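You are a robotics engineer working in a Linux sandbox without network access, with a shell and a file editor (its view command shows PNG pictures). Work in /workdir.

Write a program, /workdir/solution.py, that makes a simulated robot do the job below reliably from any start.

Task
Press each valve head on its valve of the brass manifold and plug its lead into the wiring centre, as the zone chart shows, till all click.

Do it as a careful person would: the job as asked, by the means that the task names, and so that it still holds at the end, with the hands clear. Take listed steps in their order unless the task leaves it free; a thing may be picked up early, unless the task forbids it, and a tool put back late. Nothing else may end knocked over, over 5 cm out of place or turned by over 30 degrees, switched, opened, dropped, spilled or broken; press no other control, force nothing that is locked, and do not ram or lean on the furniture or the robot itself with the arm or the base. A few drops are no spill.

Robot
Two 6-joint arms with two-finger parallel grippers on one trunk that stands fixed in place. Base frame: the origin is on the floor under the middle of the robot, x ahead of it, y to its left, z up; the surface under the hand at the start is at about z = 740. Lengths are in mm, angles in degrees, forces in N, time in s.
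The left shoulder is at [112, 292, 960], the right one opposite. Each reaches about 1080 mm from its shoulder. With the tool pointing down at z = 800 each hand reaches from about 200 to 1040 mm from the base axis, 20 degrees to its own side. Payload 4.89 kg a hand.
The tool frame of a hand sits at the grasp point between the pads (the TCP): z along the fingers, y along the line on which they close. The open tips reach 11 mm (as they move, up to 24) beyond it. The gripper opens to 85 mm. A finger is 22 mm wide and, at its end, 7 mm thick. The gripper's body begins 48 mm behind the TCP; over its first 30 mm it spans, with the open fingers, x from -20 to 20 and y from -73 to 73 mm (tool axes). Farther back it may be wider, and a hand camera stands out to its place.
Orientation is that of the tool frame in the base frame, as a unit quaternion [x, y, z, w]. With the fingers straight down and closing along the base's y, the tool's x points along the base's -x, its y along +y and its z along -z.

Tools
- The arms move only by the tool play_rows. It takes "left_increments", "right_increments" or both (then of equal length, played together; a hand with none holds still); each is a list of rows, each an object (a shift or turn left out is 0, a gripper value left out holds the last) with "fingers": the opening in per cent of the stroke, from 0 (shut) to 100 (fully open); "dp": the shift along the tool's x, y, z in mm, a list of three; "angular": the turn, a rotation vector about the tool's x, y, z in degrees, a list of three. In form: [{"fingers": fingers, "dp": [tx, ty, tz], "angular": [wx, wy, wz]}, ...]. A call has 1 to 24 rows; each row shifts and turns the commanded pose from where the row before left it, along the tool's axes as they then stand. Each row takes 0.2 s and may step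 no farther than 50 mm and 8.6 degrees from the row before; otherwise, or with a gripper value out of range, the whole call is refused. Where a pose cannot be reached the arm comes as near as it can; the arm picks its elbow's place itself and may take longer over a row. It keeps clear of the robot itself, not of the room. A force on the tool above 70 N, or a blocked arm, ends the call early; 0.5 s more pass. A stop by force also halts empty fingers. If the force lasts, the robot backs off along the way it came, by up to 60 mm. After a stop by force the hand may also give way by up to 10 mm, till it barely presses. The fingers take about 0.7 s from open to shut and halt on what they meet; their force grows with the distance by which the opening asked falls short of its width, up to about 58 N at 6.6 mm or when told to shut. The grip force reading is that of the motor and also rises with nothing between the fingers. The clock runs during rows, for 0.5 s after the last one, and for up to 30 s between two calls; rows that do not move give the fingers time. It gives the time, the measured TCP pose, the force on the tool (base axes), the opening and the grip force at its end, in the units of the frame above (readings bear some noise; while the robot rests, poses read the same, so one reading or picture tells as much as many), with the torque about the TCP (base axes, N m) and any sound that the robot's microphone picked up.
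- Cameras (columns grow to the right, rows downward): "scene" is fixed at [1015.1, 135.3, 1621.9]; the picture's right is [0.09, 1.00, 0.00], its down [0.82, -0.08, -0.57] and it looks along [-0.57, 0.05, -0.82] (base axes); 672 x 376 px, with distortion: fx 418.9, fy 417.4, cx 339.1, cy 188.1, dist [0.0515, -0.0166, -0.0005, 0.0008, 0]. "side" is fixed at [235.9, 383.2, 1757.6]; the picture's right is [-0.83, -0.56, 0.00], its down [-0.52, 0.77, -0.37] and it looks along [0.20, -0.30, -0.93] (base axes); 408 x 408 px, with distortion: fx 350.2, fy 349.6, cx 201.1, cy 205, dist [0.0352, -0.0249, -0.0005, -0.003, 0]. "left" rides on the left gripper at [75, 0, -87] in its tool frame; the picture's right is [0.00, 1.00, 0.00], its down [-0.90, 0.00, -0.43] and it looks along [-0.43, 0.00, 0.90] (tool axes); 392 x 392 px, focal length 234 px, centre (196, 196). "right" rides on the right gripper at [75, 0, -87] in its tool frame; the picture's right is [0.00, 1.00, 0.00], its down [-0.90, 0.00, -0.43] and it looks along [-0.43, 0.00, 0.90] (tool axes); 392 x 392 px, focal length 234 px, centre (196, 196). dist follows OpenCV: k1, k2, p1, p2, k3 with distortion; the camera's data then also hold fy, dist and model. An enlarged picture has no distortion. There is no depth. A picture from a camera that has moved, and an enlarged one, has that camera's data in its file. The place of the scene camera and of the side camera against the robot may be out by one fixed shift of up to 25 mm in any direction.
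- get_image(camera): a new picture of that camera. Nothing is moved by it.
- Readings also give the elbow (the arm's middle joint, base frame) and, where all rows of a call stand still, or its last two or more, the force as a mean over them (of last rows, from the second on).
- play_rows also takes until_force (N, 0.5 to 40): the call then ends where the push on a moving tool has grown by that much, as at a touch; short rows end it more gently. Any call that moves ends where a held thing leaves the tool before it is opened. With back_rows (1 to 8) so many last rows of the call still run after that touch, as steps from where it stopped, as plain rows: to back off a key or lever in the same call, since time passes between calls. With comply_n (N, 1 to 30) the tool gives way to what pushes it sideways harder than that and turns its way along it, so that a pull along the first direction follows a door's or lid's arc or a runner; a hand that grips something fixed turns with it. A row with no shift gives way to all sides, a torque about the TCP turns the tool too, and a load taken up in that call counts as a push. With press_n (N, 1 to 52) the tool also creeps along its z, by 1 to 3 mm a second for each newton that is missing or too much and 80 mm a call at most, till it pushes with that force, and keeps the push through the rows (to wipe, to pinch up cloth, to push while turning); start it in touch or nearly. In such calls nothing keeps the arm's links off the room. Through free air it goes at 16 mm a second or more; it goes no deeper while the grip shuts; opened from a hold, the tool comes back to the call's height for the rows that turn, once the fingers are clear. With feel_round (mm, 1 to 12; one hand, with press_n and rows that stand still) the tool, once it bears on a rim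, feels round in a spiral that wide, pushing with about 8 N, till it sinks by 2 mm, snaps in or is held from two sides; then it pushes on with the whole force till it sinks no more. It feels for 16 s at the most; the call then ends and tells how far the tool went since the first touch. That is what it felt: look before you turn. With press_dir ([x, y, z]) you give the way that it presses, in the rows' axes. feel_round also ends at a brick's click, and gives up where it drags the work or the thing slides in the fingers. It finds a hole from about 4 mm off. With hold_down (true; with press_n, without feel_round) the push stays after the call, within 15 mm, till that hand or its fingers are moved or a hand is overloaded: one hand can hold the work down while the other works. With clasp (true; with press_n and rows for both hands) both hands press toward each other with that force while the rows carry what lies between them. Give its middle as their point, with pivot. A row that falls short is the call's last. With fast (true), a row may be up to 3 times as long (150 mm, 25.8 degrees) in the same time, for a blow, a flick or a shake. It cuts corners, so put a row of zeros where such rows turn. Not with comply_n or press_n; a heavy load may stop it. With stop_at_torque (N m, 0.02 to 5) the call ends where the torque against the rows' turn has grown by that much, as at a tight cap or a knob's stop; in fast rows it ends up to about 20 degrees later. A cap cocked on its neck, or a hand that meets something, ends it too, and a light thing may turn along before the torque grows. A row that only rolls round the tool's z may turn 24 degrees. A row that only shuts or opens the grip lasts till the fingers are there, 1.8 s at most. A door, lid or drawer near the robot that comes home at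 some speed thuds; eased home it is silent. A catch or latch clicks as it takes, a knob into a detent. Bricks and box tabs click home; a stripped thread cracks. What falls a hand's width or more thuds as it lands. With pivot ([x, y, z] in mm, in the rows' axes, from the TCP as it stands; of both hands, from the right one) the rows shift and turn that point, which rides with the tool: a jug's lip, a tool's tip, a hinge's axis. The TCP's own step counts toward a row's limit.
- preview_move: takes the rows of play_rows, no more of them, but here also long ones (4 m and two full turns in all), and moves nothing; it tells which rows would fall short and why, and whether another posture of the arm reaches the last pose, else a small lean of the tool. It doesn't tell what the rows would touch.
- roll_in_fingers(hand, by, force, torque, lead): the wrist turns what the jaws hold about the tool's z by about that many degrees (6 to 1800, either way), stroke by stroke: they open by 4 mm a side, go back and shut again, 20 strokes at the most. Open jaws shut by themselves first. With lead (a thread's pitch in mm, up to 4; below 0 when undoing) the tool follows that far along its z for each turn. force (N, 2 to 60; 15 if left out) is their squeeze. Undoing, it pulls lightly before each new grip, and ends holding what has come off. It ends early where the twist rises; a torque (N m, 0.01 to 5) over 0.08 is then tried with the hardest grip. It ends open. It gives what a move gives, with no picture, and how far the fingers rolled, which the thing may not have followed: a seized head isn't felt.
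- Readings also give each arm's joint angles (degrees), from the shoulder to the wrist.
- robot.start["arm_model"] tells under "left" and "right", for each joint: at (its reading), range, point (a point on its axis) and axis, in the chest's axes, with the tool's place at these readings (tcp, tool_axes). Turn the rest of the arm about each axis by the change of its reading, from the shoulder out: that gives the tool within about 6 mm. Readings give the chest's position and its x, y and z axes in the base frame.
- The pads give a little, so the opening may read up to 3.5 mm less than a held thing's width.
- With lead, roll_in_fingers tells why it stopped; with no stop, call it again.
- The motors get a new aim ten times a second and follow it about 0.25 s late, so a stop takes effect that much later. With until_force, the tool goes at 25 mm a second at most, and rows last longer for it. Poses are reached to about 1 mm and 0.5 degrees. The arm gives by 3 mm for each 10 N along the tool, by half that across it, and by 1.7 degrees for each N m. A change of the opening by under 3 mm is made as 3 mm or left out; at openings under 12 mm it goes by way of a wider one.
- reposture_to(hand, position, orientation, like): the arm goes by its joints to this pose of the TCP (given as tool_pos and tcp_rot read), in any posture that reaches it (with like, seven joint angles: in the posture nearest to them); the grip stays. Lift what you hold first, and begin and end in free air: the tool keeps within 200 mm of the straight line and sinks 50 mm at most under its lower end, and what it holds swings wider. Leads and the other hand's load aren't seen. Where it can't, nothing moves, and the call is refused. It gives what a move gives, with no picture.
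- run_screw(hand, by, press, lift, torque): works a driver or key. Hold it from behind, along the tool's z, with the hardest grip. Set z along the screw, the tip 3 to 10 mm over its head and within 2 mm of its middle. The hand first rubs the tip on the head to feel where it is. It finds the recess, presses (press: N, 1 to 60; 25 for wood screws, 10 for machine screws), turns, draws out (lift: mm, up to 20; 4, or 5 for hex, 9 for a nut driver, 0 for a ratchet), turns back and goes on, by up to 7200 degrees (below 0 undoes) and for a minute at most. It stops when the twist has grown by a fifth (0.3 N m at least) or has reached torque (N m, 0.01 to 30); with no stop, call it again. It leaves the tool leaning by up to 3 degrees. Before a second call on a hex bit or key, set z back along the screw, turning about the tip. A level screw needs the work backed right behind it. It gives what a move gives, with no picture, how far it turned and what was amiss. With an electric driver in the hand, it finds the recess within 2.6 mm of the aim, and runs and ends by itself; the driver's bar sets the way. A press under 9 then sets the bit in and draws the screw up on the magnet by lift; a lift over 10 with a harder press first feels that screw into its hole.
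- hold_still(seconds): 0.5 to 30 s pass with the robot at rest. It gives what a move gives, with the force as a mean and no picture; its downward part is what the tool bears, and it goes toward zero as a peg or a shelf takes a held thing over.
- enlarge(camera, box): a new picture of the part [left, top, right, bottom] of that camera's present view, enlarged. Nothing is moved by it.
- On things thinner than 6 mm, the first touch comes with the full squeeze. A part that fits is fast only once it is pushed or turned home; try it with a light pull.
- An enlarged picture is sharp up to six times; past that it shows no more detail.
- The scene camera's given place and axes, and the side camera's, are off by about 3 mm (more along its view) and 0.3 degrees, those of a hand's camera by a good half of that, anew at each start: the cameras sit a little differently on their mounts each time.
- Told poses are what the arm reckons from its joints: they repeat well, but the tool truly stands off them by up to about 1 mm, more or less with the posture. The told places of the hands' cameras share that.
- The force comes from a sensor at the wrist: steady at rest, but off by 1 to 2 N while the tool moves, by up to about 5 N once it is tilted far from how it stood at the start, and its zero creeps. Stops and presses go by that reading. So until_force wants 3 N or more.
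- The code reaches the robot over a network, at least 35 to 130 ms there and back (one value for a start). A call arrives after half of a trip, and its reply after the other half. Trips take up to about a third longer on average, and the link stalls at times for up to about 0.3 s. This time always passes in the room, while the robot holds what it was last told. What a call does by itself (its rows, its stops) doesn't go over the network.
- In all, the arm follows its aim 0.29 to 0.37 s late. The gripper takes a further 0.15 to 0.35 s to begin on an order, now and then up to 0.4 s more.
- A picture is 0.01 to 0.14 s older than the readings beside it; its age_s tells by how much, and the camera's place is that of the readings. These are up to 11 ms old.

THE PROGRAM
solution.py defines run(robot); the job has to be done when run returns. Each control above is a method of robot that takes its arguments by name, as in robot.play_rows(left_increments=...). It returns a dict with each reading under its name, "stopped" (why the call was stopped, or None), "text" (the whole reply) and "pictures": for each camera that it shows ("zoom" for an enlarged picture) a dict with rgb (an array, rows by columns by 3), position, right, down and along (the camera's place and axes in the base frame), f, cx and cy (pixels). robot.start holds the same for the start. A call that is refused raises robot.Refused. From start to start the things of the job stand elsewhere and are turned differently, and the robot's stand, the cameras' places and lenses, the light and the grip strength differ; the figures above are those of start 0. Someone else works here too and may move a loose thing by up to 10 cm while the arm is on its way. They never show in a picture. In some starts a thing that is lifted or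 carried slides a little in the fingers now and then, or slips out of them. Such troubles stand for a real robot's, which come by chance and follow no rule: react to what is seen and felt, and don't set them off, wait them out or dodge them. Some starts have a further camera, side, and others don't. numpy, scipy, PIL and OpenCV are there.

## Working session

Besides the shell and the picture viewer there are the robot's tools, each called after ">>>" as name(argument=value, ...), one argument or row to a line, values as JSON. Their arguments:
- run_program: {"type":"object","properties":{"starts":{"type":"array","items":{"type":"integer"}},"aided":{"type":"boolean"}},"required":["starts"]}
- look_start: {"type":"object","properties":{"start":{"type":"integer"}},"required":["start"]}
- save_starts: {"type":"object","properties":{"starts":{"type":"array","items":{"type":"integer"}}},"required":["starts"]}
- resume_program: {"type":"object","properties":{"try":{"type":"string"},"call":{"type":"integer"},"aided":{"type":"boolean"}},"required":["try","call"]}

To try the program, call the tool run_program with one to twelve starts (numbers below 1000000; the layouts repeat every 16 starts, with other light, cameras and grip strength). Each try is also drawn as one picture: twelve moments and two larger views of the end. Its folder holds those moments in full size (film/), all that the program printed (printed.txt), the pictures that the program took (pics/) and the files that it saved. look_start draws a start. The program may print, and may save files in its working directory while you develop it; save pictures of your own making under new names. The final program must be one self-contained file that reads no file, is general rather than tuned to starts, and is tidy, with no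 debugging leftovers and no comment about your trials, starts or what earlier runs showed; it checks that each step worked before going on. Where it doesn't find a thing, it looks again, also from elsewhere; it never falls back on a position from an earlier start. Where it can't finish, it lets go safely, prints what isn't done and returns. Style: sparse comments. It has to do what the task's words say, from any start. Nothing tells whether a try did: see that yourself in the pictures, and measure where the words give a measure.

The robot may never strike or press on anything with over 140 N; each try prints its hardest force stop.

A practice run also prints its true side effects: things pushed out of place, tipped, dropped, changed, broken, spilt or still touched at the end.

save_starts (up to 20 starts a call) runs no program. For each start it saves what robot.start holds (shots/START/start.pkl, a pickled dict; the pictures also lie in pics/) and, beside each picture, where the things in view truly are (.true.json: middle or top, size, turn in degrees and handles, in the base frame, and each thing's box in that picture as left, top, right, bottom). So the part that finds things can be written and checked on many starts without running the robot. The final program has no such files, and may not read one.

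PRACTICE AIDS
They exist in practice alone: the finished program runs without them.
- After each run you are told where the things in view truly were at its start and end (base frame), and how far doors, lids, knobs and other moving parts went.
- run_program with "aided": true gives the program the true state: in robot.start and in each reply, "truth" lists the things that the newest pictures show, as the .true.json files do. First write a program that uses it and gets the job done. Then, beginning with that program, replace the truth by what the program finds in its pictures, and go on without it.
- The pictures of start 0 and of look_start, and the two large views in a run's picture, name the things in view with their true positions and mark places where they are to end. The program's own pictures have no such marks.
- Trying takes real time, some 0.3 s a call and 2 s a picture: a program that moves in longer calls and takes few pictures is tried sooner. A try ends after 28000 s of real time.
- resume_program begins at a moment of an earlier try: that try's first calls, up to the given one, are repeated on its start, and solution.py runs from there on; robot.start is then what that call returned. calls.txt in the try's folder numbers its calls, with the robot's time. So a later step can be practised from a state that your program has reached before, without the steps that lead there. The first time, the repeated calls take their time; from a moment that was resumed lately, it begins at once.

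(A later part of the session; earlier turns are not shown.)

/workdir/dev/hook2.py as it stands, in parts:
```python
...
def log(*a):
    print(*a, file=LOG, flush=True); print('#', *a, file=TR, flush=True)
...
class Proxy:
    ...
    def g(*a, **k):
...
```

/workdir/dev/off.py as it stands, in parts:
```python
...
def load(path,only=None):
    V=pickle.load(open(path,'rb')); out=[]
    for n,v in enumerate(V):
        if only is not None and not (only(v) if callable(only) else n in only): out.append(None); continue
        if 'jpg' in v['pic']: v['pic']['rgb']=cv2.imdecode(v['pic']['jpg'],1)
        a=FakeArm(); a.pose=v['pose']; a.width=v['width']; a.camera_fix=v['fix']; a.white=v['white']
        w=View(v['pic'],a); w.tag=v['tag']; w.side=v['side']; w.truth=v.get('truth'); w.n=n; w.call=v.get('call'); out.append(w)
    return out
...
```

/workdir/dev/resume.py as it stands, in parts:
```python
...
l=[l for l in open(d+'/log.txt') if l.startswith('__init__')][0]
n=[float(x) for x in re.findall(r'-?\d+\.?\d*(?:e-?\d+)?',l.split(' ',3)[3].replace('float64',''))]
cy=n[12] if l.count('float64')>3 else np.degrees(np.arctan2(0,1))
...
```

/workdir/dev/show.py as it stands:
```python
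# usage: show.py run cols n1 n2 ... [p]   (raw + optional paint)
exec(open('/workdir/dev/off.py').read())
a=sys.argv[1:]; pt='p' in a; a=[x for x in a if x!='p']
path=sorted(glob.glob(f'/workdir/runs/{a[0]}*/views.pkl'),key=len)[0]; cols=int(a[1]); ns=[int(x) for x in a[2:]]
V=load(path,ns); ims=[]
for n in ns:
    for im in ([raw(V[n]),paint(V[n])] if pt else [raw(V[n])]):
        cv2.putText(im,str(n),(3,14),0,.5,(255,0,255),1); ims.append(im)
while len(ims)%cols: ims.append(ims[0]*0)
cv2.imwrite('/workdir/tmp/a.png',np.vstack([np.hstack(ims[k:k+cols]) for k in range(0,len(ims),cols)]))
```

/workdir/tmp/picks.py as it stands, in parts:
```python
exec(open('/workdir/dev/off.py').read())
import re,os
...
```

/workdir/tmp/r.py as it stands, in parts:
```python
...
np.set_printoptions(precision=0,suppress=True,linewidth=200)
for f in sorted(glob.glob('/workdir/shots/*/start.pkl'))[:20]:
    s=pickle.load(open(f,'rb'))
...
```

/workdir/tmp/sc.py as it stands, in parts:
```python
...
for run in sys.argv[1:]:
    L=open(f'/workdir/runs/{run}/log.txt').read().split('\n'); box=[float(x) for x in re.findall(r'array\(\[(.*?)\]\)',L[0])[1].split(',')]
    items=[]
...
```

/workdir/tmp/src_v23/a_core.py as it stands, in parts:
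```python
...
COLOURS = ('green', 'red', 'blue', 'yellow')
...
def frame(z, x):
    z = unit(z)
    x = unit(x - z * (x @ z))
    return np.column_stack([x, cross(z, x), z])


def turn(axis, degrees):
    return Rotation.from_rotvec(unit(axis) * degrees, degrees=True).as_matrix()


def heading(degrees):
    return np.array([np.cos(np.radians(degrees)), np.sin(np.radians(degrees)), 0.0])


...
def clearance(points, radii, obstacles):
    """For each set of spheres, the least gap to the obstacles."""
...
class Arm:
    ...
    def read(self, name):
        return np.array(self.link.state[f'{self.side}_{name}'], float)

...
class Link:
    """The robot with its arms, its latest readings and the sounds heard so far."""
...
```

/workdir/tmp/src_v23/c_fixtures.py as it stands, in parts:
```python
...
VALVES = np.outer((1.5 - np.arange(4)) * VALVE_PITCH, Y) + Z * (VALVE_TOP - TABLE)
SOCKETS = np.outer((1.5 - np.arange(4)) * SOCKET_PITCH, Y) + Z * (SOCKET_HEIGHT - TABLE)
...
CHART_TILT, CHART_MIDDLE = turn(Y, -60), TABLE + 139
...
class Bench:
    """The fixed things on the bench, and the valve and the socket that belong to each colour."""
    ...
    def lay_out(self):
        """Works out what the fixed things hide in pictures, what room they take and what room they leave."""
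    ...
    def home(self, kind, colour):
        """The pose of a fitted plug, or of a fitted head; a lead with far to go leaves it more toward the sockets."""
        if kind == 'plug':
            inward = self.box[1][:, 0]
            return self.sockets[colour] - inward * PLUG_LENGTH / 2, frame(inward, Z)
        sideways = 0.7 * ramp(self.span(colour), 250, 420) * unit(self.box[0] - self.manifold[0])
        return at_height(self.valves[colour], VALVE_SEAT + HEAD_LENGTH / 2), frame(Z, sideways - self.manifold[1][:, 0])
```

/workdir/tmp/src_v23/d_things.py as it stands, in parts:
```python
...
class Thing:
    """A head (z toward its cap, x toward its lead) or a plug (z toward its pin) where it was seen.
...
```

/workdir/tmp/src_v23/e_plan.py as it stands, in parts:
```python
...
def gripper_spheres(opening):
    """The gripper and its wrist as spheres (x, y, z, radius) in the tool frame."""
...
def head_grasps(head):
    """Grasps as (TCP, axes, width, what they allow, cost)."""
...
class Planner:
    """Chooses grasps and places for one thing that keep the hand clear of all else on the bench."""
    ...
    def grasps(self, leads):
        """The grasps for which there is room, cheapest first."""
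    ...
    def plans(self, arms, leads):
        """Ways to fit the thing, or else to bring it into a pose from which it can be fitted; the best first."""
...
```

>>> run_program(
  starts=[89,94,95,96,97,98,100,101,102,103,104,107],
)

```text
start 89: the program ran to its end; ended at 1433 s after 736 calls; force stops 0; side effects: none; picture: runs/033_start89/film.png
truly, at the start (base frame, mm): green valve lead middle [388.0, 351.0, 744.0]; green valve head middle [317.0, 198.0, 761.0], turned -4.0 degrees; green zone plug middle [396.0, 218.0, 748.0], turned 179.0 degrees; red valve lead middle [354.0, -37.0, 742.0]; red valve head middle [395.0, 50.0, 761.0], turned 99.0 degrees; red zone plug middle [510.0, -34.0, 748.0], turned 0.0 degrees; blue valve lead middle [334.0, -122.0, 740.0]; blue valve head middle [456.0, 14.0, 761.0], turned 165.0 degrees; blue zone plug middle [408.0, -34.0, 748.0], turned 0.0 degrees; yellow valve lead middle [491.0, 294.0, 743.0]; yellow valve head middle [447.0, 134.0, 766.0], turned 159.0 degrees; yellow zone plug middle [499.0, 124.0, 748.0], turned 159.0 degrees; zone chart middle [808.0, -36.0, 876.0], turned -94.0 degrees
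truly, at the end (base frame, mm): green valve lead middle [503.0, 54.0, 783.0]; green valve head middle [625.0, 293.0, 856.0], turned -55.0 degrees; green zone plug middle [586.0, -175.0, 784.0], turned -90.0 degrees; red valve lead middle [486.0, 38.0, 777.0]; red valve head middle [625.0, 231.0, 856.0], turned -78.0 degrees; red zone plug middle [586.0, -75.0, 784.0], turned -89.0 degrees; blue valve lead middle [485.0, -31.0, 774.0]; blue valve head middle [625.0, 169.0, 856.0], turned -61.0 degrees; blue zone plug middle [586.0, -225.0, 784.0], turned -90.0 degrees; yellow valve lead middle [478.0, -15.0, 772.0]; yellow valve head middle [625.0, 107.0, 856.0], turned -87.0 degrees; yellow zone plug middle [585.0, -125.0, 784.0], turned -91.0 degrees
Trying again: the red head is no longer where it was
Trying again: the blue plug is held back
All heads and plugs have clicked home.

start 94: the program ran to its end; ended at 1493 s after 748 calls; force stops 0; side effects: none; picture: runs/033_start94/film.png
truly, at the start (base frame, mm): green valve lead middle [344.0, 176.0, 703.0]; green valve head middle [392.0, 111.0, 762.0], turned -135.0 degrees; green zone plug middle [475.0, 152.0, 748.0], turned -149.0 degrees; red valve lead middle [557.0, -199.0, 746.0]; red valve head middle [579.0, -17.0, 761.0], turned 117.0 degrees; red zone plug middle [597.0, -113.0, 748.0], turned 24.0 degrees; blue valve lead middle [389.0, -237.0, 744.0]; blue valve head middle [421.0, -62.0, 761.0], turned 138.0 degrees; blue zone plug middle [440.0, -191.0, 748.0], turned -32.0 degrees; yellow valve lead middle [509.0, 192.0, 744.0]; yellow valve head middle [443.0, 20.0, 761.0], turned -76.0 degrees; yellow zone plug middle [553.0, 74.0, 748.0], turned 175.0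 degrees
truly, at the end (base frame, mm): green valve lead middle [549.0, -6.0, 786.0]; green valve head middle [675.0, 243.0, 856.0], turned -57.0 degrees; green zone plug middle [636.0, -225.0, 784.0], turned -144.0 degrees; red valve lead middle [566.0, 37.0, 779.0]; red valve head middle [675.0, 181.0, 856.0], turned -74.0 degrees; red zone plug middle [636.0, -125.0, 784.0], turned -90.0 degrees; blue valve lead middle [528.0, -75.0, 770.0]; blue valve head middle [675.0, 119.0, 856.0], turned -61.0 degrees; blue zone plug middle [636.0, -275.0, 784.0], turned -90.0 degrees; yellow valve lead middle [535.0, -22.0, 770.0]; yellow valve head middle [675.0, 57.0, 856.0], turned -90.0 degrees; yellow zone plug middle [636.0, -175.0, 784.0], turned -90.0 degrees
Trying again: the red head is no longer where it was
All heads and plugs have clicked home.

start 95: the program ran to its end; ended at 1341 s after 676 calls; force stops 0; side effects: none; picture: runs/033_start95/film.png
truly, at the start (base frame, mm): green valve lead middle [536.0, 39.0, 756.0]; green valve head middle [395.0, -39.0, 762.0], turned 99.0 degrees; green zone plug middle [492.0, 89.0, 748.0], turned 175.0 degrees; red valve lead middle [434.0, 6.0, 748.0]; red valve head middle [360.0, 62.0, 761.0], turned 95.0 degrees; red zone plug middle [521.0, -113.0, 748.0], turned -13.0 degrees; blue valve lead middle [574.0, -222.0, 750.0]; blue valve head middle [602.0, -66.0, 761.0], turned -10.0 degrees; blue zone plug middle [461.0, -121.0, 748.0], turned -13.0 degrees; yellow valve lead middle [492.0, 177.0, 746.0]; yellow valve head middle [497.0, 21.0, 761.0], turned 0.0 degrees; yellow zone plug middle [551.0, 120.0, 748.0], turned -170.0 degrees; zone chart middle [910.0, 118.0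, 876.0], turned -81.0 degrees
truly, at the end (base frame, mm): green valve lead middle [589.0, -11.0, 810.0]; green valve head middle [675.0, 243.0, 856.0], turned -54.0 degrees; green zone plug middle [636.0, -225.0, 784.0], turned -90.0 degrees; red valve lead middle [580.0, 41.0, 771.0]; red valve head middle [675.0, 181.0, 856.0], turned -76.0 degrees; red zone plug middle [636.0, -125.0, 784.0], turned -89.0 degrees; blue valve lead middle [587.0, -112.0, 782.0]; blue valve head middle [675.0, 119.0, 856.0], turned -78.0 degrees; blue zone plug middle [636.0, -275.0, 784.0], turned -90.0 degrees; yellow valve lead middle [574.0, -46.0, 792.0]; yellow valve head middle [675.0, 57.0, 856.0], turned -92.0 degrees; yellow zone plug middle [636.0, -175.0, 784.0], turned -91.0 degrees
All heads and plugs have clicked home.

start 96: the program ran to its end; ended at 1573 s after 770 calls; force stops 0; side effects: none; picture: runs/033_start96/film.png
truly, at the start (base frame, mm): green valve lead middle [416.0, 373.0, 745.0]; green valve head middle [392.0, 198.0, 761.0], turned 1.0 degrees; green zone plug middle [349.0, 294.0, 748.0], turned 159.0 degrees; red valve lead middle [454.0, -135.0, 744.0]; red valve head middle [532.0, -9.0, 761.0], turned 158.0 degrees; red zone plug middle [487.0, 7.0, 748.0], turned -2.0 degrees; blue valve lead middle [298.0, -46.0, 727.0]; blue valve head middle [409.0, 109.0, 762.0], turned -21.0 degrees; blue zone plug middle [374.0, 18.0, 748.0], turned -28.0 degrees; yellow valve lead middle [434.0, 231.0, 745.0]; yellow valve head middle [315.0, 101.0, 762.0], turned 114.0 degrees; yellow zone plug middle [517.0, 166.0, 748.0], turned 175.0 degrees
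truly, at the end (base frame, mm): green valve lead middle [547.0, 97.0, 800.0]; green valve head middle [625.0, 343.0, 856.0], turned -57.0 degrees; green zone plug middle [586.0, -125.0, 784.0], turned -90.0 degrees; red valve lead middle [501.0, 97.0, 777.0]; red valve head middle [625.0, 281.0, 856.0], turned -76.0 degrees; red zone plug middle [586.0, -25.0, 784.0], turned -90.0 degrees; blue valve lead middle [493.0, -7.0, 770.0]; blue valve head middle [625.0, 219.0, 856.0], turned -58.0 degrees; blue zone plug middle [586.0, -175.0, 784.0], turned -90.0 degrees; yellow valve lead middle [507.0, 8.0, 775.0]; yellow valve head middle [625.0, 157.0, 856.0], turned -92.0 degrees; yellow zone plug middle [586.0, -75.0, 784.0], turned -90.0 degrees
Trying again: the yellow plug is held back
All heads and plugs have clicked home.

start 97: the program ran to its end; ended at 1399 s after 710 calls; force stops 0; side effects: none; picture: runs/033_start97/film.png
truly, at the start (base frame, mm): green valve lead middle [612.0, 32.0, 753.0]; green valve head middle [674.0, -91.0, 761.0], turned -166.0 degrees; green zone plug middle [513.0, 106.0, 748.0], turned 180.0 degrees; red valve lead middle [511.0, -119.0, 744.0]; red valve head middle [446.0, 53.0, 761.0], turned 176.0 degrees; red zone plug middle [545.0, -64.0, 748.0], turned -11.0 degrees; blue valve lead middle [477.0, -260.0, 744.0]; blue valve head middle [425.0, -75.0, 761.0], turned -85.0 degrees; blue zone plug middle [499.0, -114.0, 748.0], turned -6.0 degrees; yellow valve lead middle [628.0, 304.0, 743.0]; yellow valve head middle [572.0, 138.0, 766.0], turned 170.0 degrees; yellow zone plug middle [624.0, 138.0, 748.0], turned 170.0 degrees
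truly, at the end (base frame, mm): green valve lead middle [643.0, -6.0, 803.0]; green valve head middle [725.0, 243.0, 856.0], turned -55.0 degrees; green zone plug middle [685.0, -225.0, 784.0], turned -90.0 degrees; red valve lead middle [608.0, -30.0, 768.0]; red valve head middle [725.0, 181.0, 856.0], turned -62.0 degrees; red zone plug middle [686.0, -125.0, 784.0], turned -90.0 degrees; blue valve lead middle [583.0, -94.0, 778.0]; blue valve head middle [725.0, 119.0, 856.0], turned -60.0 degrees; blue zone plug middle [686.0, -275.0, 784.0], turned 130.0 degrees; yellow valve lead middle [589.0, -46.0, 768.0]; yellow valve head middle [725.0, 57.0, 856.0], turned -91.0 degrees; yellow zone plug middle [686.0, -175.0, 784.0], turned -90.0 degrees
All heads and plugs have clicked home.

start 98: the program ran to its end; ended at 3774 s after 2115 calls; force stops 0; side effects: none; picture: runs/033_start98/film.png
truly, at the start (base frame, mm): green valve lead middle [382.0, 115.0, 752.0]; green valve head middle [464.0, 34.0, 761.0], turned -88.0 degrees; green zone plug middle [458.0, 135.0, 748.0], turned 180.0 degrees; red valve lead middle [533.0, -258.0, 745.0]; red valve head middle [602.0, -151.0, 761.0], turned 12.0 degrees; red zone plug middle [552.0, -76.0, 748.0], turned 8.0 degrees; blue valve lead middle [498.0, -131.0, 746.0]; blue valve head middle [560.0, 8.0, 761.0], turned -40.0 degrees; blue zone plug middle [467.0, -58.0, 748.0], turned -5.0 degrees; yellow valve lead middle [499.0, 212.0, 745.0]; yellow valve head middle [386.0, 49.0, 761.0], turned -15.0 degrees; yellow zone plug middle [583.0, 121.0, 748.0], turned 174.0 degrees; zone chart middle [905.0, 17.0, 876.0], turned -96.0 degrees
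truly, at the end (base frame, mm): green valve lead middle [612.0, 3.0, 794.0]; green valve head middle [621.0, 101.0, 779.0], turned -108.0 degrees; green zone plug middle [636.0, -175.0, 784.0], turned 90.0 degrees; red valve lead middle [593.0, 43.0, 792.0]; red valve head middle [675.0, 231.0, 856.0], turned -78.0 degrees; red zone plug middle [635.0, -75.0, 783.0], turned -91.0 degrees; blue valve lead middle [548.0, -57.0, 773.0]; blue valve head middle [675.0, 169.0, 856.0], turned -62.0 degrees; blue zone plug middle [636.0, -225.0, 784.0], turned -91.0 degrees; yellow valve lead middle [632.0, 68.0, 818.0]; yellow valve head middle [675.0, 107.0, 856.0], turned -102.0 degrees; yellow zone plug middle [635.0, -125.0, 785.0], turned -12.0 degrees
Trying again: the red head slipped
Trying again: the red head is held back
Trying again: the red head has slid too far in the fingers
Trying again: there is no room to grasp the green head
Trying again: there is no room to grasp the green head
Trying again: there is no room to grasp the green head
Trying again: there is no room to grasp the green head
Trying again: there is no room to grasp the green head
Trying again: there is no room to grasp the green head
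Trying again: there is no room to grasp the green head
Trying again: there is no room to grasp the green head
Trying again: there is no room to grasp the green head
Trying again: there is no room to grasp the green head
Trying again: there is no room to grasp the green head
Trying again: there is no room to grasp the green head
Trying again: there is no room to grasp the green head
Trying again: there is no room to grasp the green head
Trying again: there is no room to grasp the green head
Trying again: there is no room to grasp the green head
Trying again: there is no room to grasp the green head
Trying again: there is no room to grasp the green head
Trying again: there is no room to grasp the green head
Trying again: there is no room to grasp the green head
Trying again: there is no room to grasp the green head
Trying again: there is no room to grasp the green head
Trying again: there is no room to grasp the green head
Trying again: there is no room to grasp the green head
Trying again: there is no room to grasp the yellow plug
Trying again: something is in the way of the yellow lead
Trying again: something is in the way of the yellow lead
Trying again: something is in the way of the yellow lead
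Not done: the green head.

start 100: the program ran to its end; ended at 1961 s after 944 calls; force stops 0; side effects: none; picture: runs/033_start100/film.png
truly, at the start (base frame, mm): green valve lead middle [495.0, 274.0, 743.0]; green valve head middle [380.0, 142.0, 766.0], turned 147.0 degrees; green zone plug middle [428.0, 122.0, 748.0], turned 147.0 degrees; red valve lead middle [449.0, -174.0, 744.0]; red valve head middle [573.0, -92.0, 761.0], turned 92.0 degrees; red zone plug middle [510.0, -134.0, 748.0], turned 0.0 degrees; blue valve lead middle [307.0, -97.0, 727.0]; blue valve head middle [422.0, -74.0, 761.0], turned -103.0 degrees; blue zone plug middle [389.0, -142.0, 748.0], turned -17.0 degrees; yellow valve lead middle [559.0, 130.0, 770.0]; yellow valve head middle [496.0, -21.0, 762.0], turned 4.0 degrees; yellow zone plug middle [505.0, 64.0, 748.0], turned -177.0 degrees; zone chart middle [809.0, -104.0, 876.0], turned -98.0 degrees
truly, at the end (base frame, mm): green valve lead middle [523.0, -47.0, 787.0]; green valve head middle [625.0, 193.0, 856.0], turned -56.0 degrees; green zone plug middle [586.0, -275.0, 784.0], turned -90.0 degrees; red valve lead middle [523.0, 26.0, 790.0]; red valve head middle [625.0, 131.0, 856.0], turned -73.0 degrees; red zone plug middle [586.0, -175.0, 784.0], turned -90.0 degrees; blue valve lead middle [483.0, -131.0, 774.0]; blue valve head middle [625.0, 69.0, 856.0], turned -65.0 degrees; blue zone plug middle [585.0, -325.0, 783.0], turned -90.0 degrees; yellow valve lead middle [496.0, -93.0, 769.0]; yellow valve head middle [625.0, 7.0, 856.0], turned -91.0 degrees; yellow zone plug middle [586.0, -225.0, 784.0], turned -90.0 degrees
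Trying again: the blue head does not go home
Trying again: the yellow plug is held back
All heads and plugs have clicked home.

start 101: the program ran to its end; ended at 1485 s after 748 calls; force stops 0; side effects: none; picture: runs/033_start101/film.png
truly, at the start (base frame, mm): green valve lead middle [395.0, 187.0, 748.0]; green valve head middle [418.0, 14.0, 761.0], turned -163.0 degrees; green zone plug middle [429.0, 94.0, 748.0], turned -176.0 degrees; red valve lead middle [435.0, -158.0, 745.0]; red valve head middle [503.0, -51.0, 761.0], turned 96.0 degrees; red zone plug middle [523.0, -128.0, 748.0], turned 20.0 degrees; blue valve lead middle [361.0, -231.0, 744.0]; blue valve head middle [328.0, -55.0, 761.0], turned -119.0 degrees; blue zone plug middle [425.0, -72.0, 748.0], turned -19.0 degrees; yellow valve lead middle [441.0, 221.0, 745.0]; yellow valve head middle [316.0, 67.0, 761.0], turned 75.0 degrees; yellow zone plug middle [519.0, 56.0, 748.0], turned 160.0 degrees; zone chart middle [835.0, -35.0, 876.0], turned -84.0 degrees
truly, at the end (base frame, mm): green valve lead middle [509.0, -6.0, 790.0]; green valve head middle [625.0, 243.0, 856.0], turned -57.0 degrees; green zone plug middle [586.0, -225.0, 784.0], turned 138.0 degrees; red valve lead middle [504.0, -4.0, 770.0]; red valve head middle [625.0, 181.0, 856.0], turned -79.0 degrees; red zone plug middle [585.0, -125.0, 784.0], turned -89.0 degrees; blue valve lead middle [491.0, -78.0, 771.0]; blue valve head middle [625.0, 119.0, 856.0], turned -55.0 degrees; blue zone plug middle [586.0, -275.0, 784.0], turned -90.0 degrees; yellow valve lead middle [476.0, -39.0, 768.0]; yellow valve head middle [625.0, 57.0, 856.0], turned -91.0 degrees; yellow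 zone plug middle [585.0, -175.0, 784.0], turned -90.0 degrees
Trying again: something is in the way of the green plug
All heads and plugs have clicked home.

start 102: the program ran to its end; ended at 1542 s after 732 calls; force stops 0; side effects: none; picture: runs/033_start102/film.png
truly, at the start (base frame, mm): green valve lead middle [394.0, 168.0, 746.0]; green valve head middle [344.0, 11.0, 761.0], turned -13.0 degrees; green zone plug middle [421.0, 63.0, 748.0], turned 173.0 degrees; red valve lead middle [474.0, -195.0, 744.0]; red valve head middle [424.0, -24.0, 761.0], turned -179.0 degrees; red zone plug middle [500.0, -128.0, 748.0], turned -7.0 degrees; blue valve lead middle [381.0, -274.0, 744.0]; blue valve head middle [364.0, -90.0, 761.0], turned -87.0 degrees; blue zone plug middle [418.0, -128.0, 748.0], turned -14.0 degrees; yellow valve lead middle [498.0, 185.0, 745.0]; yellow valve head middle [494.0, 1.0, 762.0], turned 9.0 degrees; yellow zone plug middle [493.0, 90.0, 748.0], turned -177.0 degrees; zone chart middle [866.0, -30.0, 876.0], turned -91.0 degrees
truly, at the end (base frame, mm): green valve lead middle [509.0, -55.0, 779.0]; green valve head middle [625.0, 193.0, 856.0], turned -56.0 degrees; green zone plug middle [586.0, -275.0, 784.0], turned 90.0 degrees; red valve lead middle [494.0, -67.0, 777.0]; red valve head middle [625.0, 131.0, 856.0], turned -78.0 degrees; red zone plug middle [586.0, -175.0, 784.0], turned -90.0 degrees; blue valve lead middle [489.0, -133.0, 787.0]; blue valve head middle [625.0, 69.0, 856.0], turned -61.0 degrees; blue zone plug middle [586.0, -325.0, 784.0], turned -90.0 degrees; yellow valve lead middle [519.0, -61.0, 790.0]; yellow valve head middle [625.0, 7.0, 856.0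], turned -93.0 degrees; yellow zone plug middle [586.0, -225.0, 784.0], turned -89.0 degrees
All heads and plugs have clicked home.

start 103: the program ran to its end; ended at 1315 s after 653 calls; force stops 0; side effects: none; picture: runs/033_start103/film.png
truly, at the start (base frame, mm): green valve lead middle [456.0, 159.0, 746.0]; green valve head middle [314.0, 43.0, 761.0], turned -2.0 degrees; green zone plug middle [406.0, 27.0, 748.0], turned -180.0 degrees; red valve lead middle [500.0, -334.0, 744.0]; red valve head middle [534.0, -145.0, 761.0], turned -108.0 degrees; red zone plug middle [550.0, -206.0, 748.0], turned -7.0 degrees; blue valve lead middle [305.0, -233.0, 722.0]; blue valve head middle [424.0, -104.0, 761.0], turned 153.0 degrees; blue zone plug middle [408.0, -195.0, 748.0], turned -5.0 degrees; yellow valve lead middle [406.0, 180.0, 743.0]; yellow valve head middle [472.0, 18.0, 766.0], turned -149.0 degrees; yellow zone plug middle [512.0, 52.0, 748.0], turned -149.0 degrees; zone chart middle [855.0, -61.0, 876.0], turned -102.0 degrees
truly, at the end (base frame, mm): green valve lead middle [512.0, -38.0, 789.0]; green valve head middle [625.0, 193.0, 856.0], turned -57.0 degrees; green zone plug middle [586.0, -275.0, 784.0], turned -90.0 degrees; red valve lead middle [494.0, -60.0, 771.0]; red valve head middle [625.0, 131.0, 856.0], turned -76.0 degrees; red zone plug middle [585.0, -175.0, 784.0], turned -90.0 degrees; blue valve lead middle [482.0, -134.0, 771.0]; blue valve head middle [625.0, 69.0, 856.0], turned -58.0 degrees; blue zone plug middle [585.0, -325.0, 784.0], turned -90.0 degrees; yellow valve lead middle [487.0, -95.0, 769.0]; yellow valve head middle [625.0, 7.0, 856.0], turned -90.0 degrees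; yellow zone plug middle [585.0, -225.0, 784.0], turned -91.0 degrees
All heads and plugs have clicked home.

start 104: the program ran to its end; ended at 1517 s after 762 calls; force stops 0; side effects: none; picture: runs/033_start104/film.png
truly, at the start (base frame, mm): green valve lead middle [442.0, 55.0, 747.0]; green valve head middle [562.0, -112.0, 761.0], turned -137.0 degrees; green zone plug middle [408.0, 134.0, 748.0], turned 180.0 degrees; red valve lead middle [475.0, -96.0, 744.0]; red valve head middle [564.0, 6.0, 761.0], turned 100.0 degrees; red zone plug middle [510.0, -34.0, 748.0], turned 0.0 degrees; blue valve lead middle [295.0, -54.0, 709.0]; blue valve head middle [390.0, 44.0, 761.0], turned -77.0 degrees; blue zone plug middle [402.0, -126.0, 748.0], turned -25.0 degrees; yellow valve lead middle [483.0, 333.0, 745.0]; yellow valve head middle [320.0, 227.0, 762.0], turned 29.0 degrees; yellow zone plug middle [508.0, 147.0, 748.0], turned 174.0 degrees; zone chart middle [844.0, 117.0, 876.0], turned -79.0 degrees
truly, at the end (base frame, mm): green valve lead middle [531.0, 59.0, 789.0]; green valve head middle [625.0, 293.0, 856.0], turned -58.0 degrees; green zone plug middle [586.0, -175.0, 784.0], turned 108.0 degrees; red valve lead middle [509.0, 11.0, 774.0]; red valve head middle [625.0, 231.0, 856.0], turned -76.0 degrees; red zone plug middle [586.0, -75.0, 784.0], turned -90.0 degrees; blue valve lead middle [496.0, -41.0, 775.0]; blue valve head middle [625.0, 169.0, 856.0], turned -62.0 degrees; blue zone plug middle [586.0, -225.0, 784.0], turned -90.0 degrees; yellow valve lead middle [493.0, 32.0, 774.0]; yellow valve head middle [625.0, 107.0, 856.0], turned -91.0 degrees; yellow zone plug middle [586.0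, -125.0, 784.0], turned -90.0 degrees
All heads and plugs have clicked home.

start 107: the program ran to its end; ended at 1441 s after 704 calls; force stops 0; side effects: none; picture: runs/033_start107/film.png
truly, at the start (base frame, mm): green valve lead middle [455.0, 118.0, 745.0]; green valve head middle [373.0, 2.0, 761.0], turned 109.0 degrees; green zone plug middle [414.0, 79.0, 748.0], turned -169.0 degrees; red valve lead middle [484.0, -303.0, 746.0]; red valve head middle [573.0, -150.0, 761.0], turned 167.0 degrees; red zone plug middle [510.0, -184.0, 748.0], turned 0.0 degrees; blue valve lead middle [417.0, -237.0, 745.0]; blue valve head middle [407.0, -83.0, 762.0], turned -50.0 degrees; blue zone plug middle [357.0, -100.0, 748.0], turned -1.0 degrees; yellow valve lead middle [562.0, 83.0, 757.0]; yellow valve head middle [490.0, -6.0, 761.0], turned -94.0 degrees; yellow zone plug middle [502.0, 60.0, 748.0], turned 170.0 degrees; zone chart middle [854.0, 25.0, 876.0], turned -104.0 degrees
truly, at the end (base frame, mm): green valve lead middle [514.0, -108.0, 780.0]; green valve head middle [625.0, 143.0, 856.0], turned -41.0 degrees; green zone plug middle [586.0, -325.0, 784.0], turned -90.0 degrees; red valve lead middle [488.0, -112.0, 767.0]; red valve head middle [625.0, 81.0, 856.0], turned -78.0 degrees; red zone plug middle [586.0, -225.0, 784.0], turned -90.0 degrees; blue valve lead middle [507.0, -189.0, 780.0]; blue valve head middle [625.0, 19.0, 856.0], turned -61.0 degrees; blue zone plug middle [586.0, -375.0, 784.0], turned -90.0 degrees; yellow valve lead middle [500.0, -161.0, 773.0]; yellow valve head middle [625.0, -43.0, 856.0], turned -89.0 degrees; yellow zone plug middle [586.0, -275.0, 784.0], turned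 89.0 degrees
All heads and plugs have clicked home.
```

```bash
cd /workdir && cut -c1-210 runs/033_start98/log.txt | head -75
```

```text
__init__ @86 v26 (array([674.5, 200.3, 740. ]), array([ 649.4, -149.7,  740. ]), array([909.6,  14.9, 879. ]), np.float64(338.3500000000007), np.float64(-0.02), np.float64(0.01), np.float64(-4.73)) (9.3s)
survey @101 v30 gh [463  35 761] t90; rh [ 602 -150  761] t90; bh [560   8 761] t90; yh [385  49 761] t90; gp [458 135 748] t90; rp [552 -74 751] t83; bp [467 -58 748] t90; yp [583 121 751] t90 (4.1s)
======== @101 v30 head yellow
find @112 v33 yellow head [385.2  49.  761.3] tilt 90 ax -105 ex -15 m 0.90  
run @113 v33 [381.1  33.4 769.7] left stand cost 215 open 61 tilt 40->50 goal [528.4 205.3 766. ]
sight_hold @123 v35 d [ 0.  -1.6  2.9] ang 1.6 c 0.72 w 42.5 | nominal  | seen  
   stop @125 row 10 (left hand): touch [ 0.5 -1.   0. ]
find @139 v38 yellow head [521.5 205.  772.1] tilt 17 ax -160 ex -10 m 0.89  
run @140 v38 [516.2 203.1 790.3] right fit cost 108 open 61 tilt 17->0 goal [674.5 107.3 856. ]
way @146 v39 z 1010 for 240 
sight_hold @151 v40 d [-3.1 -1.3 -1.7] ang -0.8 c 0.65 w 42.0 | nominal  | seen  
   heard @163 snap [ 1.5 -4.5 10.5]
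press @168 v40 True off [ 1.9 -0.3 -2.6] F [ 3.1 -3.2 20.9] 
survey @187 v44 gh [620 122 780] t91 m0.58; rh [ 602 -150  761] t90; bh [560   8 761] t90; gp [491 217 748] t90; rp [552 -74 751] t83; bp [467 -58 748] t90; yp [592  79 751] t88 (3.3s)
======== @187 v44 head red
find @196 v47 red head [ 601.1 -150.9  761.3] tilt 90 ax 103 ex -167 m 0.92  
run @197 v47 [ 601.1 -150.9  766.3] left lay cost 222 open 70 tilt 0->0 goal [498.4 125.3 761.3]
sight_hold @207 v49 d [-0.5 -0.1  1. ] ang -0.0 c 0.72 w 51.9 | nominal  | seen  
   stop @209 row 12 (left hand): touch [ 0.  -0.6  0.3]
find @224 v52 red head [496.7 125.2 761.3] tilt 90 ax 100 ex -170 m 0.88  
run @225 v52 [493.8 141.  769.7] right stand cost 96 open 61 tilt 40->50 goal [498.4 125.3 766. ]
   stop @235 row 4 (right hand): touch [-0.5  0.5  0.5]
SETBACK @239 v53 the red head slipped
survey @252 v57 gh [619 122 782] t94; rh [494 119 761] t90; bh [559   9 761] t90; gp [491 217 748] t90; rp [555 -76 748] t90; bp [466  -8 748] t90; yp [592  79 752] t91 (3.9s)
======== @252 v57 head blue
find @263 v60 blue head [559.1   8.6 761.3] tilt 90 ax -129 ex -39 m 0.92  
run @264 v60 [548.9  -3.8 769.7] right stand cost 116 open 61 tilt 40->50 goal [538.4   5.3 766. ]
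sight_hold @273 v62 d [-0.  -1.2  3.8] ang 3.2 c 0.76 w 42.9 | nominal  | seen  
   stop @275 row 11 (right hand): touch [-0.8 -0.2 -0.8]
find @288 v65 blue head [538.4   7.6 766. ] tilt 0 ax 0 ex -3 m 0.91  
run @289 v65 [538.4   7.6 785. ] right fit cost 9 open 61 tilt 0->0 goal [674.5 169.3 856. ]
way @295 v66 z 1010 for 240 
sight_hold @300 v67 d [-0.4  0.6 -0.5] ang 0.6 c 0.73 w 42.9 | nominal  | seen  
   heard @315 snap [-1.6 -3.9 20. ]
press @315 v67 True off [ 0.3 -0.2  0.3] F [-1.6 -3.9 20. ] 
survey @333 v71 gh [617 119 781] t94; rh [494 119 761] t90; gp [492 217 748] t90; rp [555 -76 748] t90; yp [592  79 752] t93 (2.8s)
======== @333 v71 head red
find @345 v77 red head [493.3 118.8 761.3] tilt 90 ax 107 ex -163 m 0.90  
run @346 v77 [488.5 134.1 769.7] left stand cost 239 open 61 tilt 40->50 goal [508.4  35.3 766. ]
   stop @353 row 12 (left hand): touch [ 6.   5.  -2.6]
   stop @356 row 8 (left hand): touch [ 1.8  0.1 -0.2]
SETBACK @360 v78 the red head is held back
survey @373 v82 gh [616 118 781] t94; rh [490 116 761] t90; gp [491 217 748] t90; rp [555 -76 748] t90; bp [518  88 748] t90 m0.42; yp [592  78 752] t103 (2.7s)
======== @373 v82 head red
find @386 v88 red head [490.  116.2 761.3] tilt 90 ax 107 ex -163 m 0.88  
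run @387 v88 [490.  116.2 785.3] left lay cost 259 open 70 tilt 0->0 goal [528.4 295.3 761.3]
sight_hold @397 v90 d [-0.1 -0.   1.2] ang -0.0 c 0.74 w 51.9 | nominal  | seen  
   stop @399 row 12 (left hand): touch [-0.3 -0.9  0.5]
find @415 v96 red head [528.  295.2 761.3] tilt 90 ax 100 ex -170 m 0.90  
run @416 v96 [525.2 311.  769.7] left stand cost 163 open 61 tilt 40->50 goal [528.4 295.3 766. ]
sight_hold @426 v98 d [-0.   0.5  2.9] ang 1.1 c 0.76 w 42.9 | nominal  | seen  
   stop @428 row 11 (left hand): touch [-0.9  0.   1.1]
find @444 v104 red head [528.4 293.9 766. ] tilt 0 ax 0 ex 159 m 0.93  
run @445 v104 [528.4 293.9 785. ] left fit cost 2 open 61 tilt 0->0 goal [674.5 231.3 856. ]
way @452 v105 z 1010 for 240 
sight_hold @457 v106 d [-0.   0.4 -0.3] ang 0.5 c 0.74 w 42.5 | nominal  | seen  
press @480 v106 False off [ 0.9  0.4 -7.7] F [-6.1  2.4 37.6] 
sight_hold @483 v107 d [ 0.4 -4.2 15.7] ang -40.5 c 0.74 w 42.0 | nominal  | seen  
   stop @485 row 3 (left hand): touch [-1.3 -0.7  0.9]
   stop @486 row 3 (left hand): touch [-1.9 -0.5  0.7]
press @492 v107 False off [ 1.4  6.2 16.7] F [-8.1  4.3 30.2] 
sight_hold @495 v108 d [-0.2  1.8  2.6] ang -1.0 c 0.77 w 42.0 | nominal  | seen  
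SETBACK @502 v108 the red head has slid too far in the fingers
survey @515 v112 gh [616 118 782] t94; rh [528 300 766] t0; gp [492 218 748] t90; rp [558 -60 748] t90; bp [546 116 748] t90 m0.54; yp [592  79 752] t92 (3.3s)
======== @515 v112 head red
find @528 v118 red head [527.4 299.4 766. ] tilt 0 ax 0 ex 139 m 0.93  
run @529 v118 [527.4 299.4 785. ] left fit cost 37 open 61 tilt 0->0 goal [674.5 231.3 856. ]
way @536 v119 z 960 for 190 
sight_hold @541 v120 d [ 0.1  0.9 -0.1] ang 0.5 c 0.74 w 42.9 | nominal  | seen  
   heard @559 snap [-7.  -0.1 32.2]
press @559 v120 True off [ 0.3 -0.3 -1.8] F [-7.  -0.1 32.2] 
survey @577 v124 gh [616 118 782] t92 m0.58; gp [492 218 748] t90; rp [557 -61 752] t81; bp [547 116 748] t90 m0.54; yp [592  78 753] t93 (2.7s)
======== @577 v124 head green
find @588 v127 green head [616.7 117.9 779.8] tilt 90 ax -37 ex 53 m 0.79  
find @599 v130 green head [616.9 117.9 780.3] tilt 90 ax -37 ex 53 m 0.79  
```

```bash
cd /workdir && python3 dev/show.py 033_start98 4 31 36 41 124 125 126 131 133; sed -n 76,100p runs/033_start98/log.txt | cut -c1-180; grep -c . runs/033_start98/log.txt; grep "^run\|feasible" runs/033_start98/log.txt | tail -22 | cut -c1-150
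```

```text
SETBACK @599 v130 there is no room to grasp the green head
survey @612 v134 gh [617 118 780] t92 m0.59; gp [491 218 748] t90; rp [557 -60 748] t90; bp [547 116 748] t90; yp [592  78 753] t84 (2.9s)
======== @612 v134 head green
find @624 v140 green head [616.5 118.  779.8] tilt 91 ax -37 ex 52 m 0.80  
find @637 v146 green head [616.6 118.3 780.3] tilt 91 ax -37 ex 52 m 0.80  
SETBACK @637 v146 there is no room to grasp the green head
survey @650 v150 gh [617 118 781] t94; gp [492 218 748] t90; rp [558 -60 748] t90; bp [547 116 748] t90 m0.57; yp [592  78 752] t88 (2.1s)
======== @650 v150 head green
find @662 v156 green head [615.4 118.4 780.8] tilt 95 ax -36 ex 47 m 0.65  
find @675 v162 green head [615.6 118.6 781.3] tilt 96 ax -36 ex 46 m 0.68  
SETBACK @675 v162 there is no room to grasp the green head
survey @688 v166 gh [616 118 781] t96; gp [491 218 748] t90; rp [557 -60 748] t90; bp [547 116 748] t90; yp [592  78 751] t101 (2.6s)
======== @688 v166 head green
find @700 v172 green head [616.7 117.9 780. ] tilt 90 ax -37 ex 53 m 0.79  
find @714 v178 green head [616.9 117.8 780. ] tilt 90 ax -37 ex 53 m 0.80  
SETBACK @714 v178 there is no room to grasp the green head
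survey @727 v182 gh [616 118 782] t93 m0.60; gp [492 218 748] t90; rp [557 -61 752] t82; bp [547 115 748] t90 m0.57; yp [592  78 752] t90 (2.4s)
======== @727 v182 head green
find @739 v188 green head [616.6 117.8 779.9] tilt 90 ax -37 ex 52 m 0.79  
find @752 v194 green head [616.6 118.3 780.4] tilt 91 ax -37 ex 52 m 0.80  
SETBACK @752 v194 there is no room to grasp the green head
survey @765 v198 gh [617 118 780] t92 m0.60; gp [491 218 748] t90; rp [557 -60 748] t90; bp [547 115 748] t90; yp [592  78 753] t86 (2.5s)
======== @765 v198 head green
find @777 v204 green head [615.4 118.4 781.2] tilt 96 ax -36 ex 46 m 0.65  
find @790 v210 green head [615.9 118.4 781.2] tilt 95 ax -36 ex 47 m 0.66  
285
run @264 v60 [548.9  -3.8 769.7] right stand cost 116 open 61 tilt 40->50 goal [538.4   5.3 766. ]
run @289 v65 [538.4   7.6 785. ] right fit cost 9 open 61 tilt 0->0 goal [674.5 169.3 856. ]
run @346 v77 [488.5 134.1 769.7] left stand cost 239 open 61 tilt 40->50 goal [508.4  35.3 766. ]
run @387 v88 [490.  116.2 785.3] left lay cost 259 open 70 tilt 0->0 goal [528.4 295.3 761.3]
run @416 v96 [525.2 311.  769.7] left stand cost 163 open 61 tilt 40->50 goal [528.4 295.3 766. ]
run @445 v104 [528.4 293.9 785. ] left fit cost 2 open 61 tilt 0->0 goal [674.5 231.3 856. ]
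run @529 v118 [527.4 299.4 785. ] left fit cost 37 open 61 tilt 0->0 goal [674.5 231.3 856. ]
run @1507 v505 [547.8 -48.1 772.1] left fit cost 13 open 34 tilt 30->30 goal [635.3 -74.7 784.4]
run @1600 v527 [571.4  75.5 770.3] left lay cost 136 open 37 tilt 40->0 goal [508.4 -14.7 748. ]
run @1630 v535 [522.3  81.2 766.8] left tow cost 141 open 18 tilt 0->0 goal [ 533.9 -141.6  785. ]
run @1666 v545 [ 487.8 -131.3  779.7] right lay cost 131 open 46 tilt 17->0 goal [ 498.4 -124.7  748. ]
run @1697 v553 [ 496.6 -123.9  776. ] left lay cost 172 open 37 tilt 34->0 goal [ 498.4 -104.7  748. ]
run @1726 v561 [497.7 -82.6 766.5] left tow cost 159 open 18 tilt 0->0 goal [ 555.4 -190.8  785. ]
run @1760 v571 [501.9 -79.8 766.5] right tow cost 209 open 18 tilt 0->0 goal [ 563.6 -258.1  785. ]
run @1793 v581 [ 494.  -122.3  773. ] left lay cost 207 open 37 tilt 40->0 goal [ 498.4 -104.7  748. ]
run @1823 v589 [ 496.7 -109.6  778.8] left lay cost 240 open 37 tilt 14->0 goal [ 498.4 -104.7  748. ]
run @1853 v597 [ 465.7 -100.4  775.7] left tow cost 249 open 18 tilt 0->0 goal [ 566.1 -173.2  785. ]
run @1888 v604 [533.4 124.1 772.1] left fit cost 14 open 34 tilt 30->30 goal [ 635.4 -224.7  784.4]
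run @1945 v616 [ 611.2 -132.9  766.5] right tow cost 332 open 18 tilt 0->0 goal [371.1 -73.4 785. ]
run @1979 v626 [646.2  -7.9 844. ] right tow cost 396 open 18 tilt 0->0 goal [406.8 265.2 785. ]
run @2014 v636 [555.1 -24.7 768.6] left fit cost 106 open 34 tilt 12->12 goal [ 635.4 -124.7  784.4]
run @2069 v645 [489.6 130.  772.2] left fit cost 21 open 34 tilt 20->20 goal [ 635.4 -174.7  784.4]
```

View /workdir/tmp/a.png

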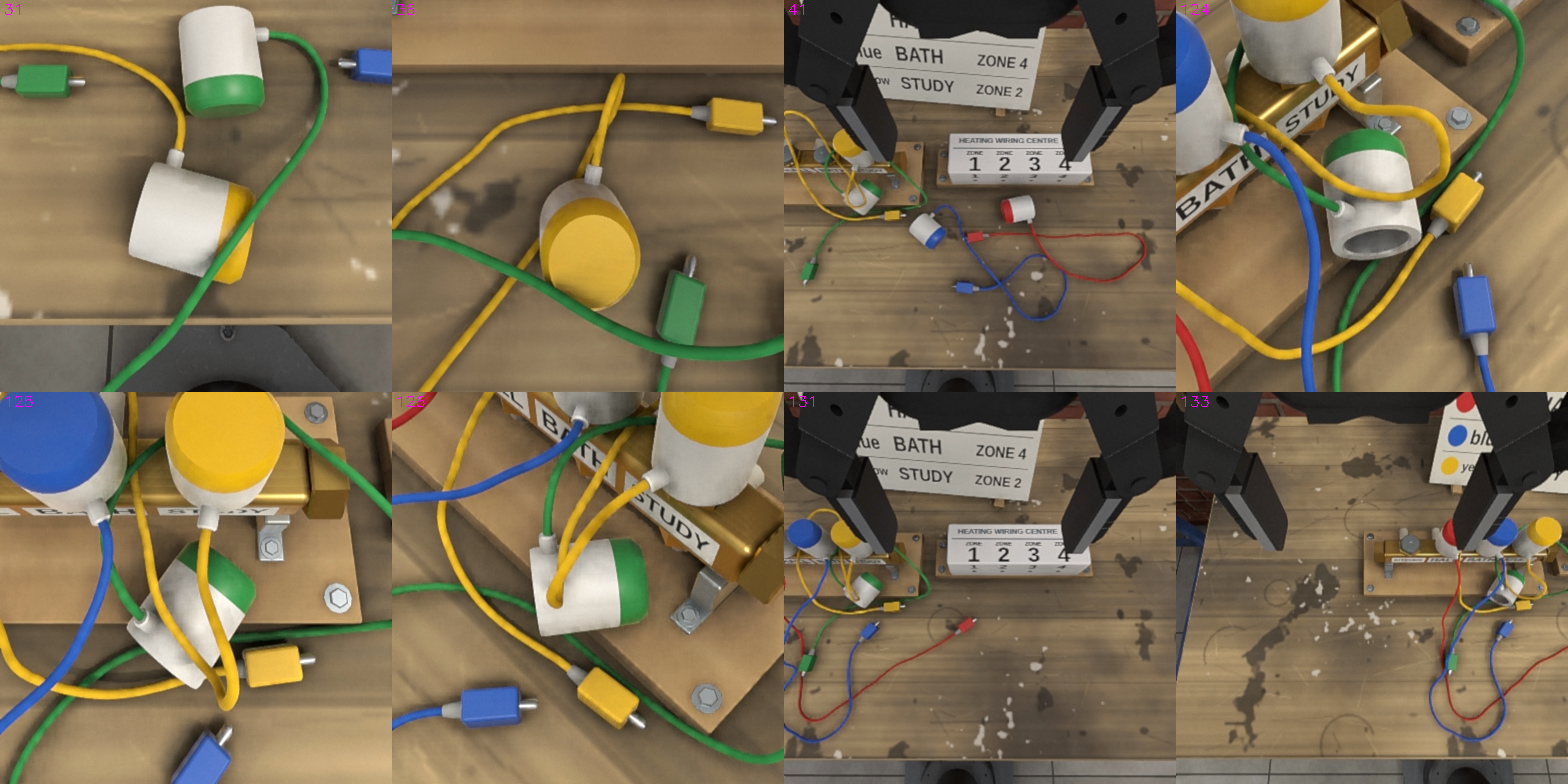

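```bash
cd /workdir && cat > tmp/scene.py <<'EOF'
exec(open('/workdir/dev/off.py').read())
import re
class R0: pass
def fake(run,shot=0):
    l=[l for l in open(f'/workdir/runs/{run}/log.txt') if l.startswith('__init__')][0]
    n=[float(x) for x in re.findall(r'-?\d+\.?\d*(?:e-?\d+)?',l.split(' ',3)[3].replace('float64',''))]
    r=R0(); r.start=pickle.load(open(sorted(glob.glob('/workdir/shots/*/start.pkl'))[shot],'rb')); link=Link(r)
    s=Bench.__new__(Bench); s.link=link
    s.manifold, s.box, s.chart, s.edge = (np.array(n[0:3]), turn(Z, n[10])), (np.array(n[3:6]), turn(Z, n[11])), (np.array(n[6:9]), turn(Z, n[12]) @ CHART_TILT), n[9]
    s.valves = dict(zip(COLOURS, s.manifold[0] + VALVES @ s.manifold[1].T)); s.sockets = dict(zip(COLOURS, (s.box[0] + SOCKETS @ s.box[1].T)[[2, 0, 3, 1]]))
    s.lay_out(); return link,s
NOLEADS={c:np.zeros((0,3)) for c in COLOURS}
EOF
ls shots | head -20; cat > tmp/t98.py <<'EOF'
exec(open('/workdir/tmp/scene.py').read())
link,b=fake('033_start98',2)
oth=[Thing('head',c,*b.home('head',c)) for c in ('red','blue','yellow')]
oth+=[Thing('plug','yellow',np.array([592,78,752.]),frame(heading(-90),Z)),Thing('plug','blue',np.array([547,116,748.]),frame(heading(0),Z))]
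ax=heading(-37); g=Thing('head','green',np.array([616.7,117.9,780.]),frame(ax,heading(53)+Z))
for name,o in (('all',oth),('no plugs',oth[:3]),('no yellow head',oth[:2]+oth[3:]),('no blue head',oth[:1]+oth[2:]),('no heads',oth[3:])):
    P=Planner(b,g,o,NOLEADS,[])
    G=P.grasps({}); print(name,len(G),[len(P.plans([a],{})) for a in link.arms])
P=Planner(b,g,oth,NOLEADS,[])
opts=[x for x in head_grasps(g) if x[1][2,2]<-0.3]
res=[]
for x in opts:
    w=x[2]+9; sp=gripper_spheres(w); pts=x[0]+sp[:,:3]@x[1].T
    gaps=[clearance(pts[None],sp[:,3],[o])[0] for o in P.obstacles]
    res.append((round(min(gaps),1),int(np.argmin(gaps)),x[2],x[1][:,2].round(2).tolist(),(x[0]-g.p).round().tolist(),x[3],round((pts[:,2]-sp[:,3]).min())))
for r in sorted(res,reverse=True)[:24:2]: print(r)
print(len(b.obstacles))
EOF
python3 tmp/t98.py
```

```text
0
1
10
11
12
13
14
15
2
3
4
5
6
7
8
9
all 0 [0, 0]
no plugs 0 [0, 0]
no yellow head 6 [6, 6]
no blue head 4 [4, 4]
no heads 10 [6, 6]
(np.float64(2.6), 18, 52.0, [0.52, 0.69, -0.5], [-13.0, -17.0, 12.0], ('lay',), 773)
(np.float64(0.2), 18, 52.0, [0.43, 0.56, -0.71], [-10.0, -14.0, 17.0], ('lay',), 775)
(np.float64(-0.5), 2, 42.6, [0.56, 0.17, -0.81], [-6.0, -2.0, 9.0], ('lay',), 752)
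(np.float64(-1.1), 16, 42.6, [0.56, -0.43, -0.71], [-10.0, 8.0, 8.0], ('lay',), 765)
(np.float64(-1.5), 16, 42.6, [0.56, -0.43, -0.71], [-1.0, 1.0, 8.0], ('lay',), 765)
(np.float64(-1.6), 16, 42.6, [0.56, -0.43, -0.71], [-6.0, 5.0, 8.0], ('lay',), 765)
(np.float64(-1.8), 19, 42.6, [0.67, -0.28, -0.68], [-7.0, 3.0, 8.0], ('lay',), 757)
(np.float64(-1.8), 19, 42.6, [0.67, -0.28, -0.68], [-11.0, 6.0, 8.0], ('lay',), 757)
(np.float64(-2.0), 19, 42.6, [0.78, -0.14, -0.61], [-9.0, 2.0, 7.0], ('lay',), 750)
(np.float64(-2.0), 18, 52.0, [0.3, 0.4, -0.87], [-7.0, -10.0, 21.0], ('lay',), 779)
(np.float64(-2.0), 16, 42.6, [0.67, -0.28, -0.68], [-3.0, -1.0, 8.0], ('lay',), 757)
(np.float64(-2.0), 2, 42.6, [0.45, -0.57, -0.68], [-9.0, 9.0, 8.0], ('lay',), 757)
13
```

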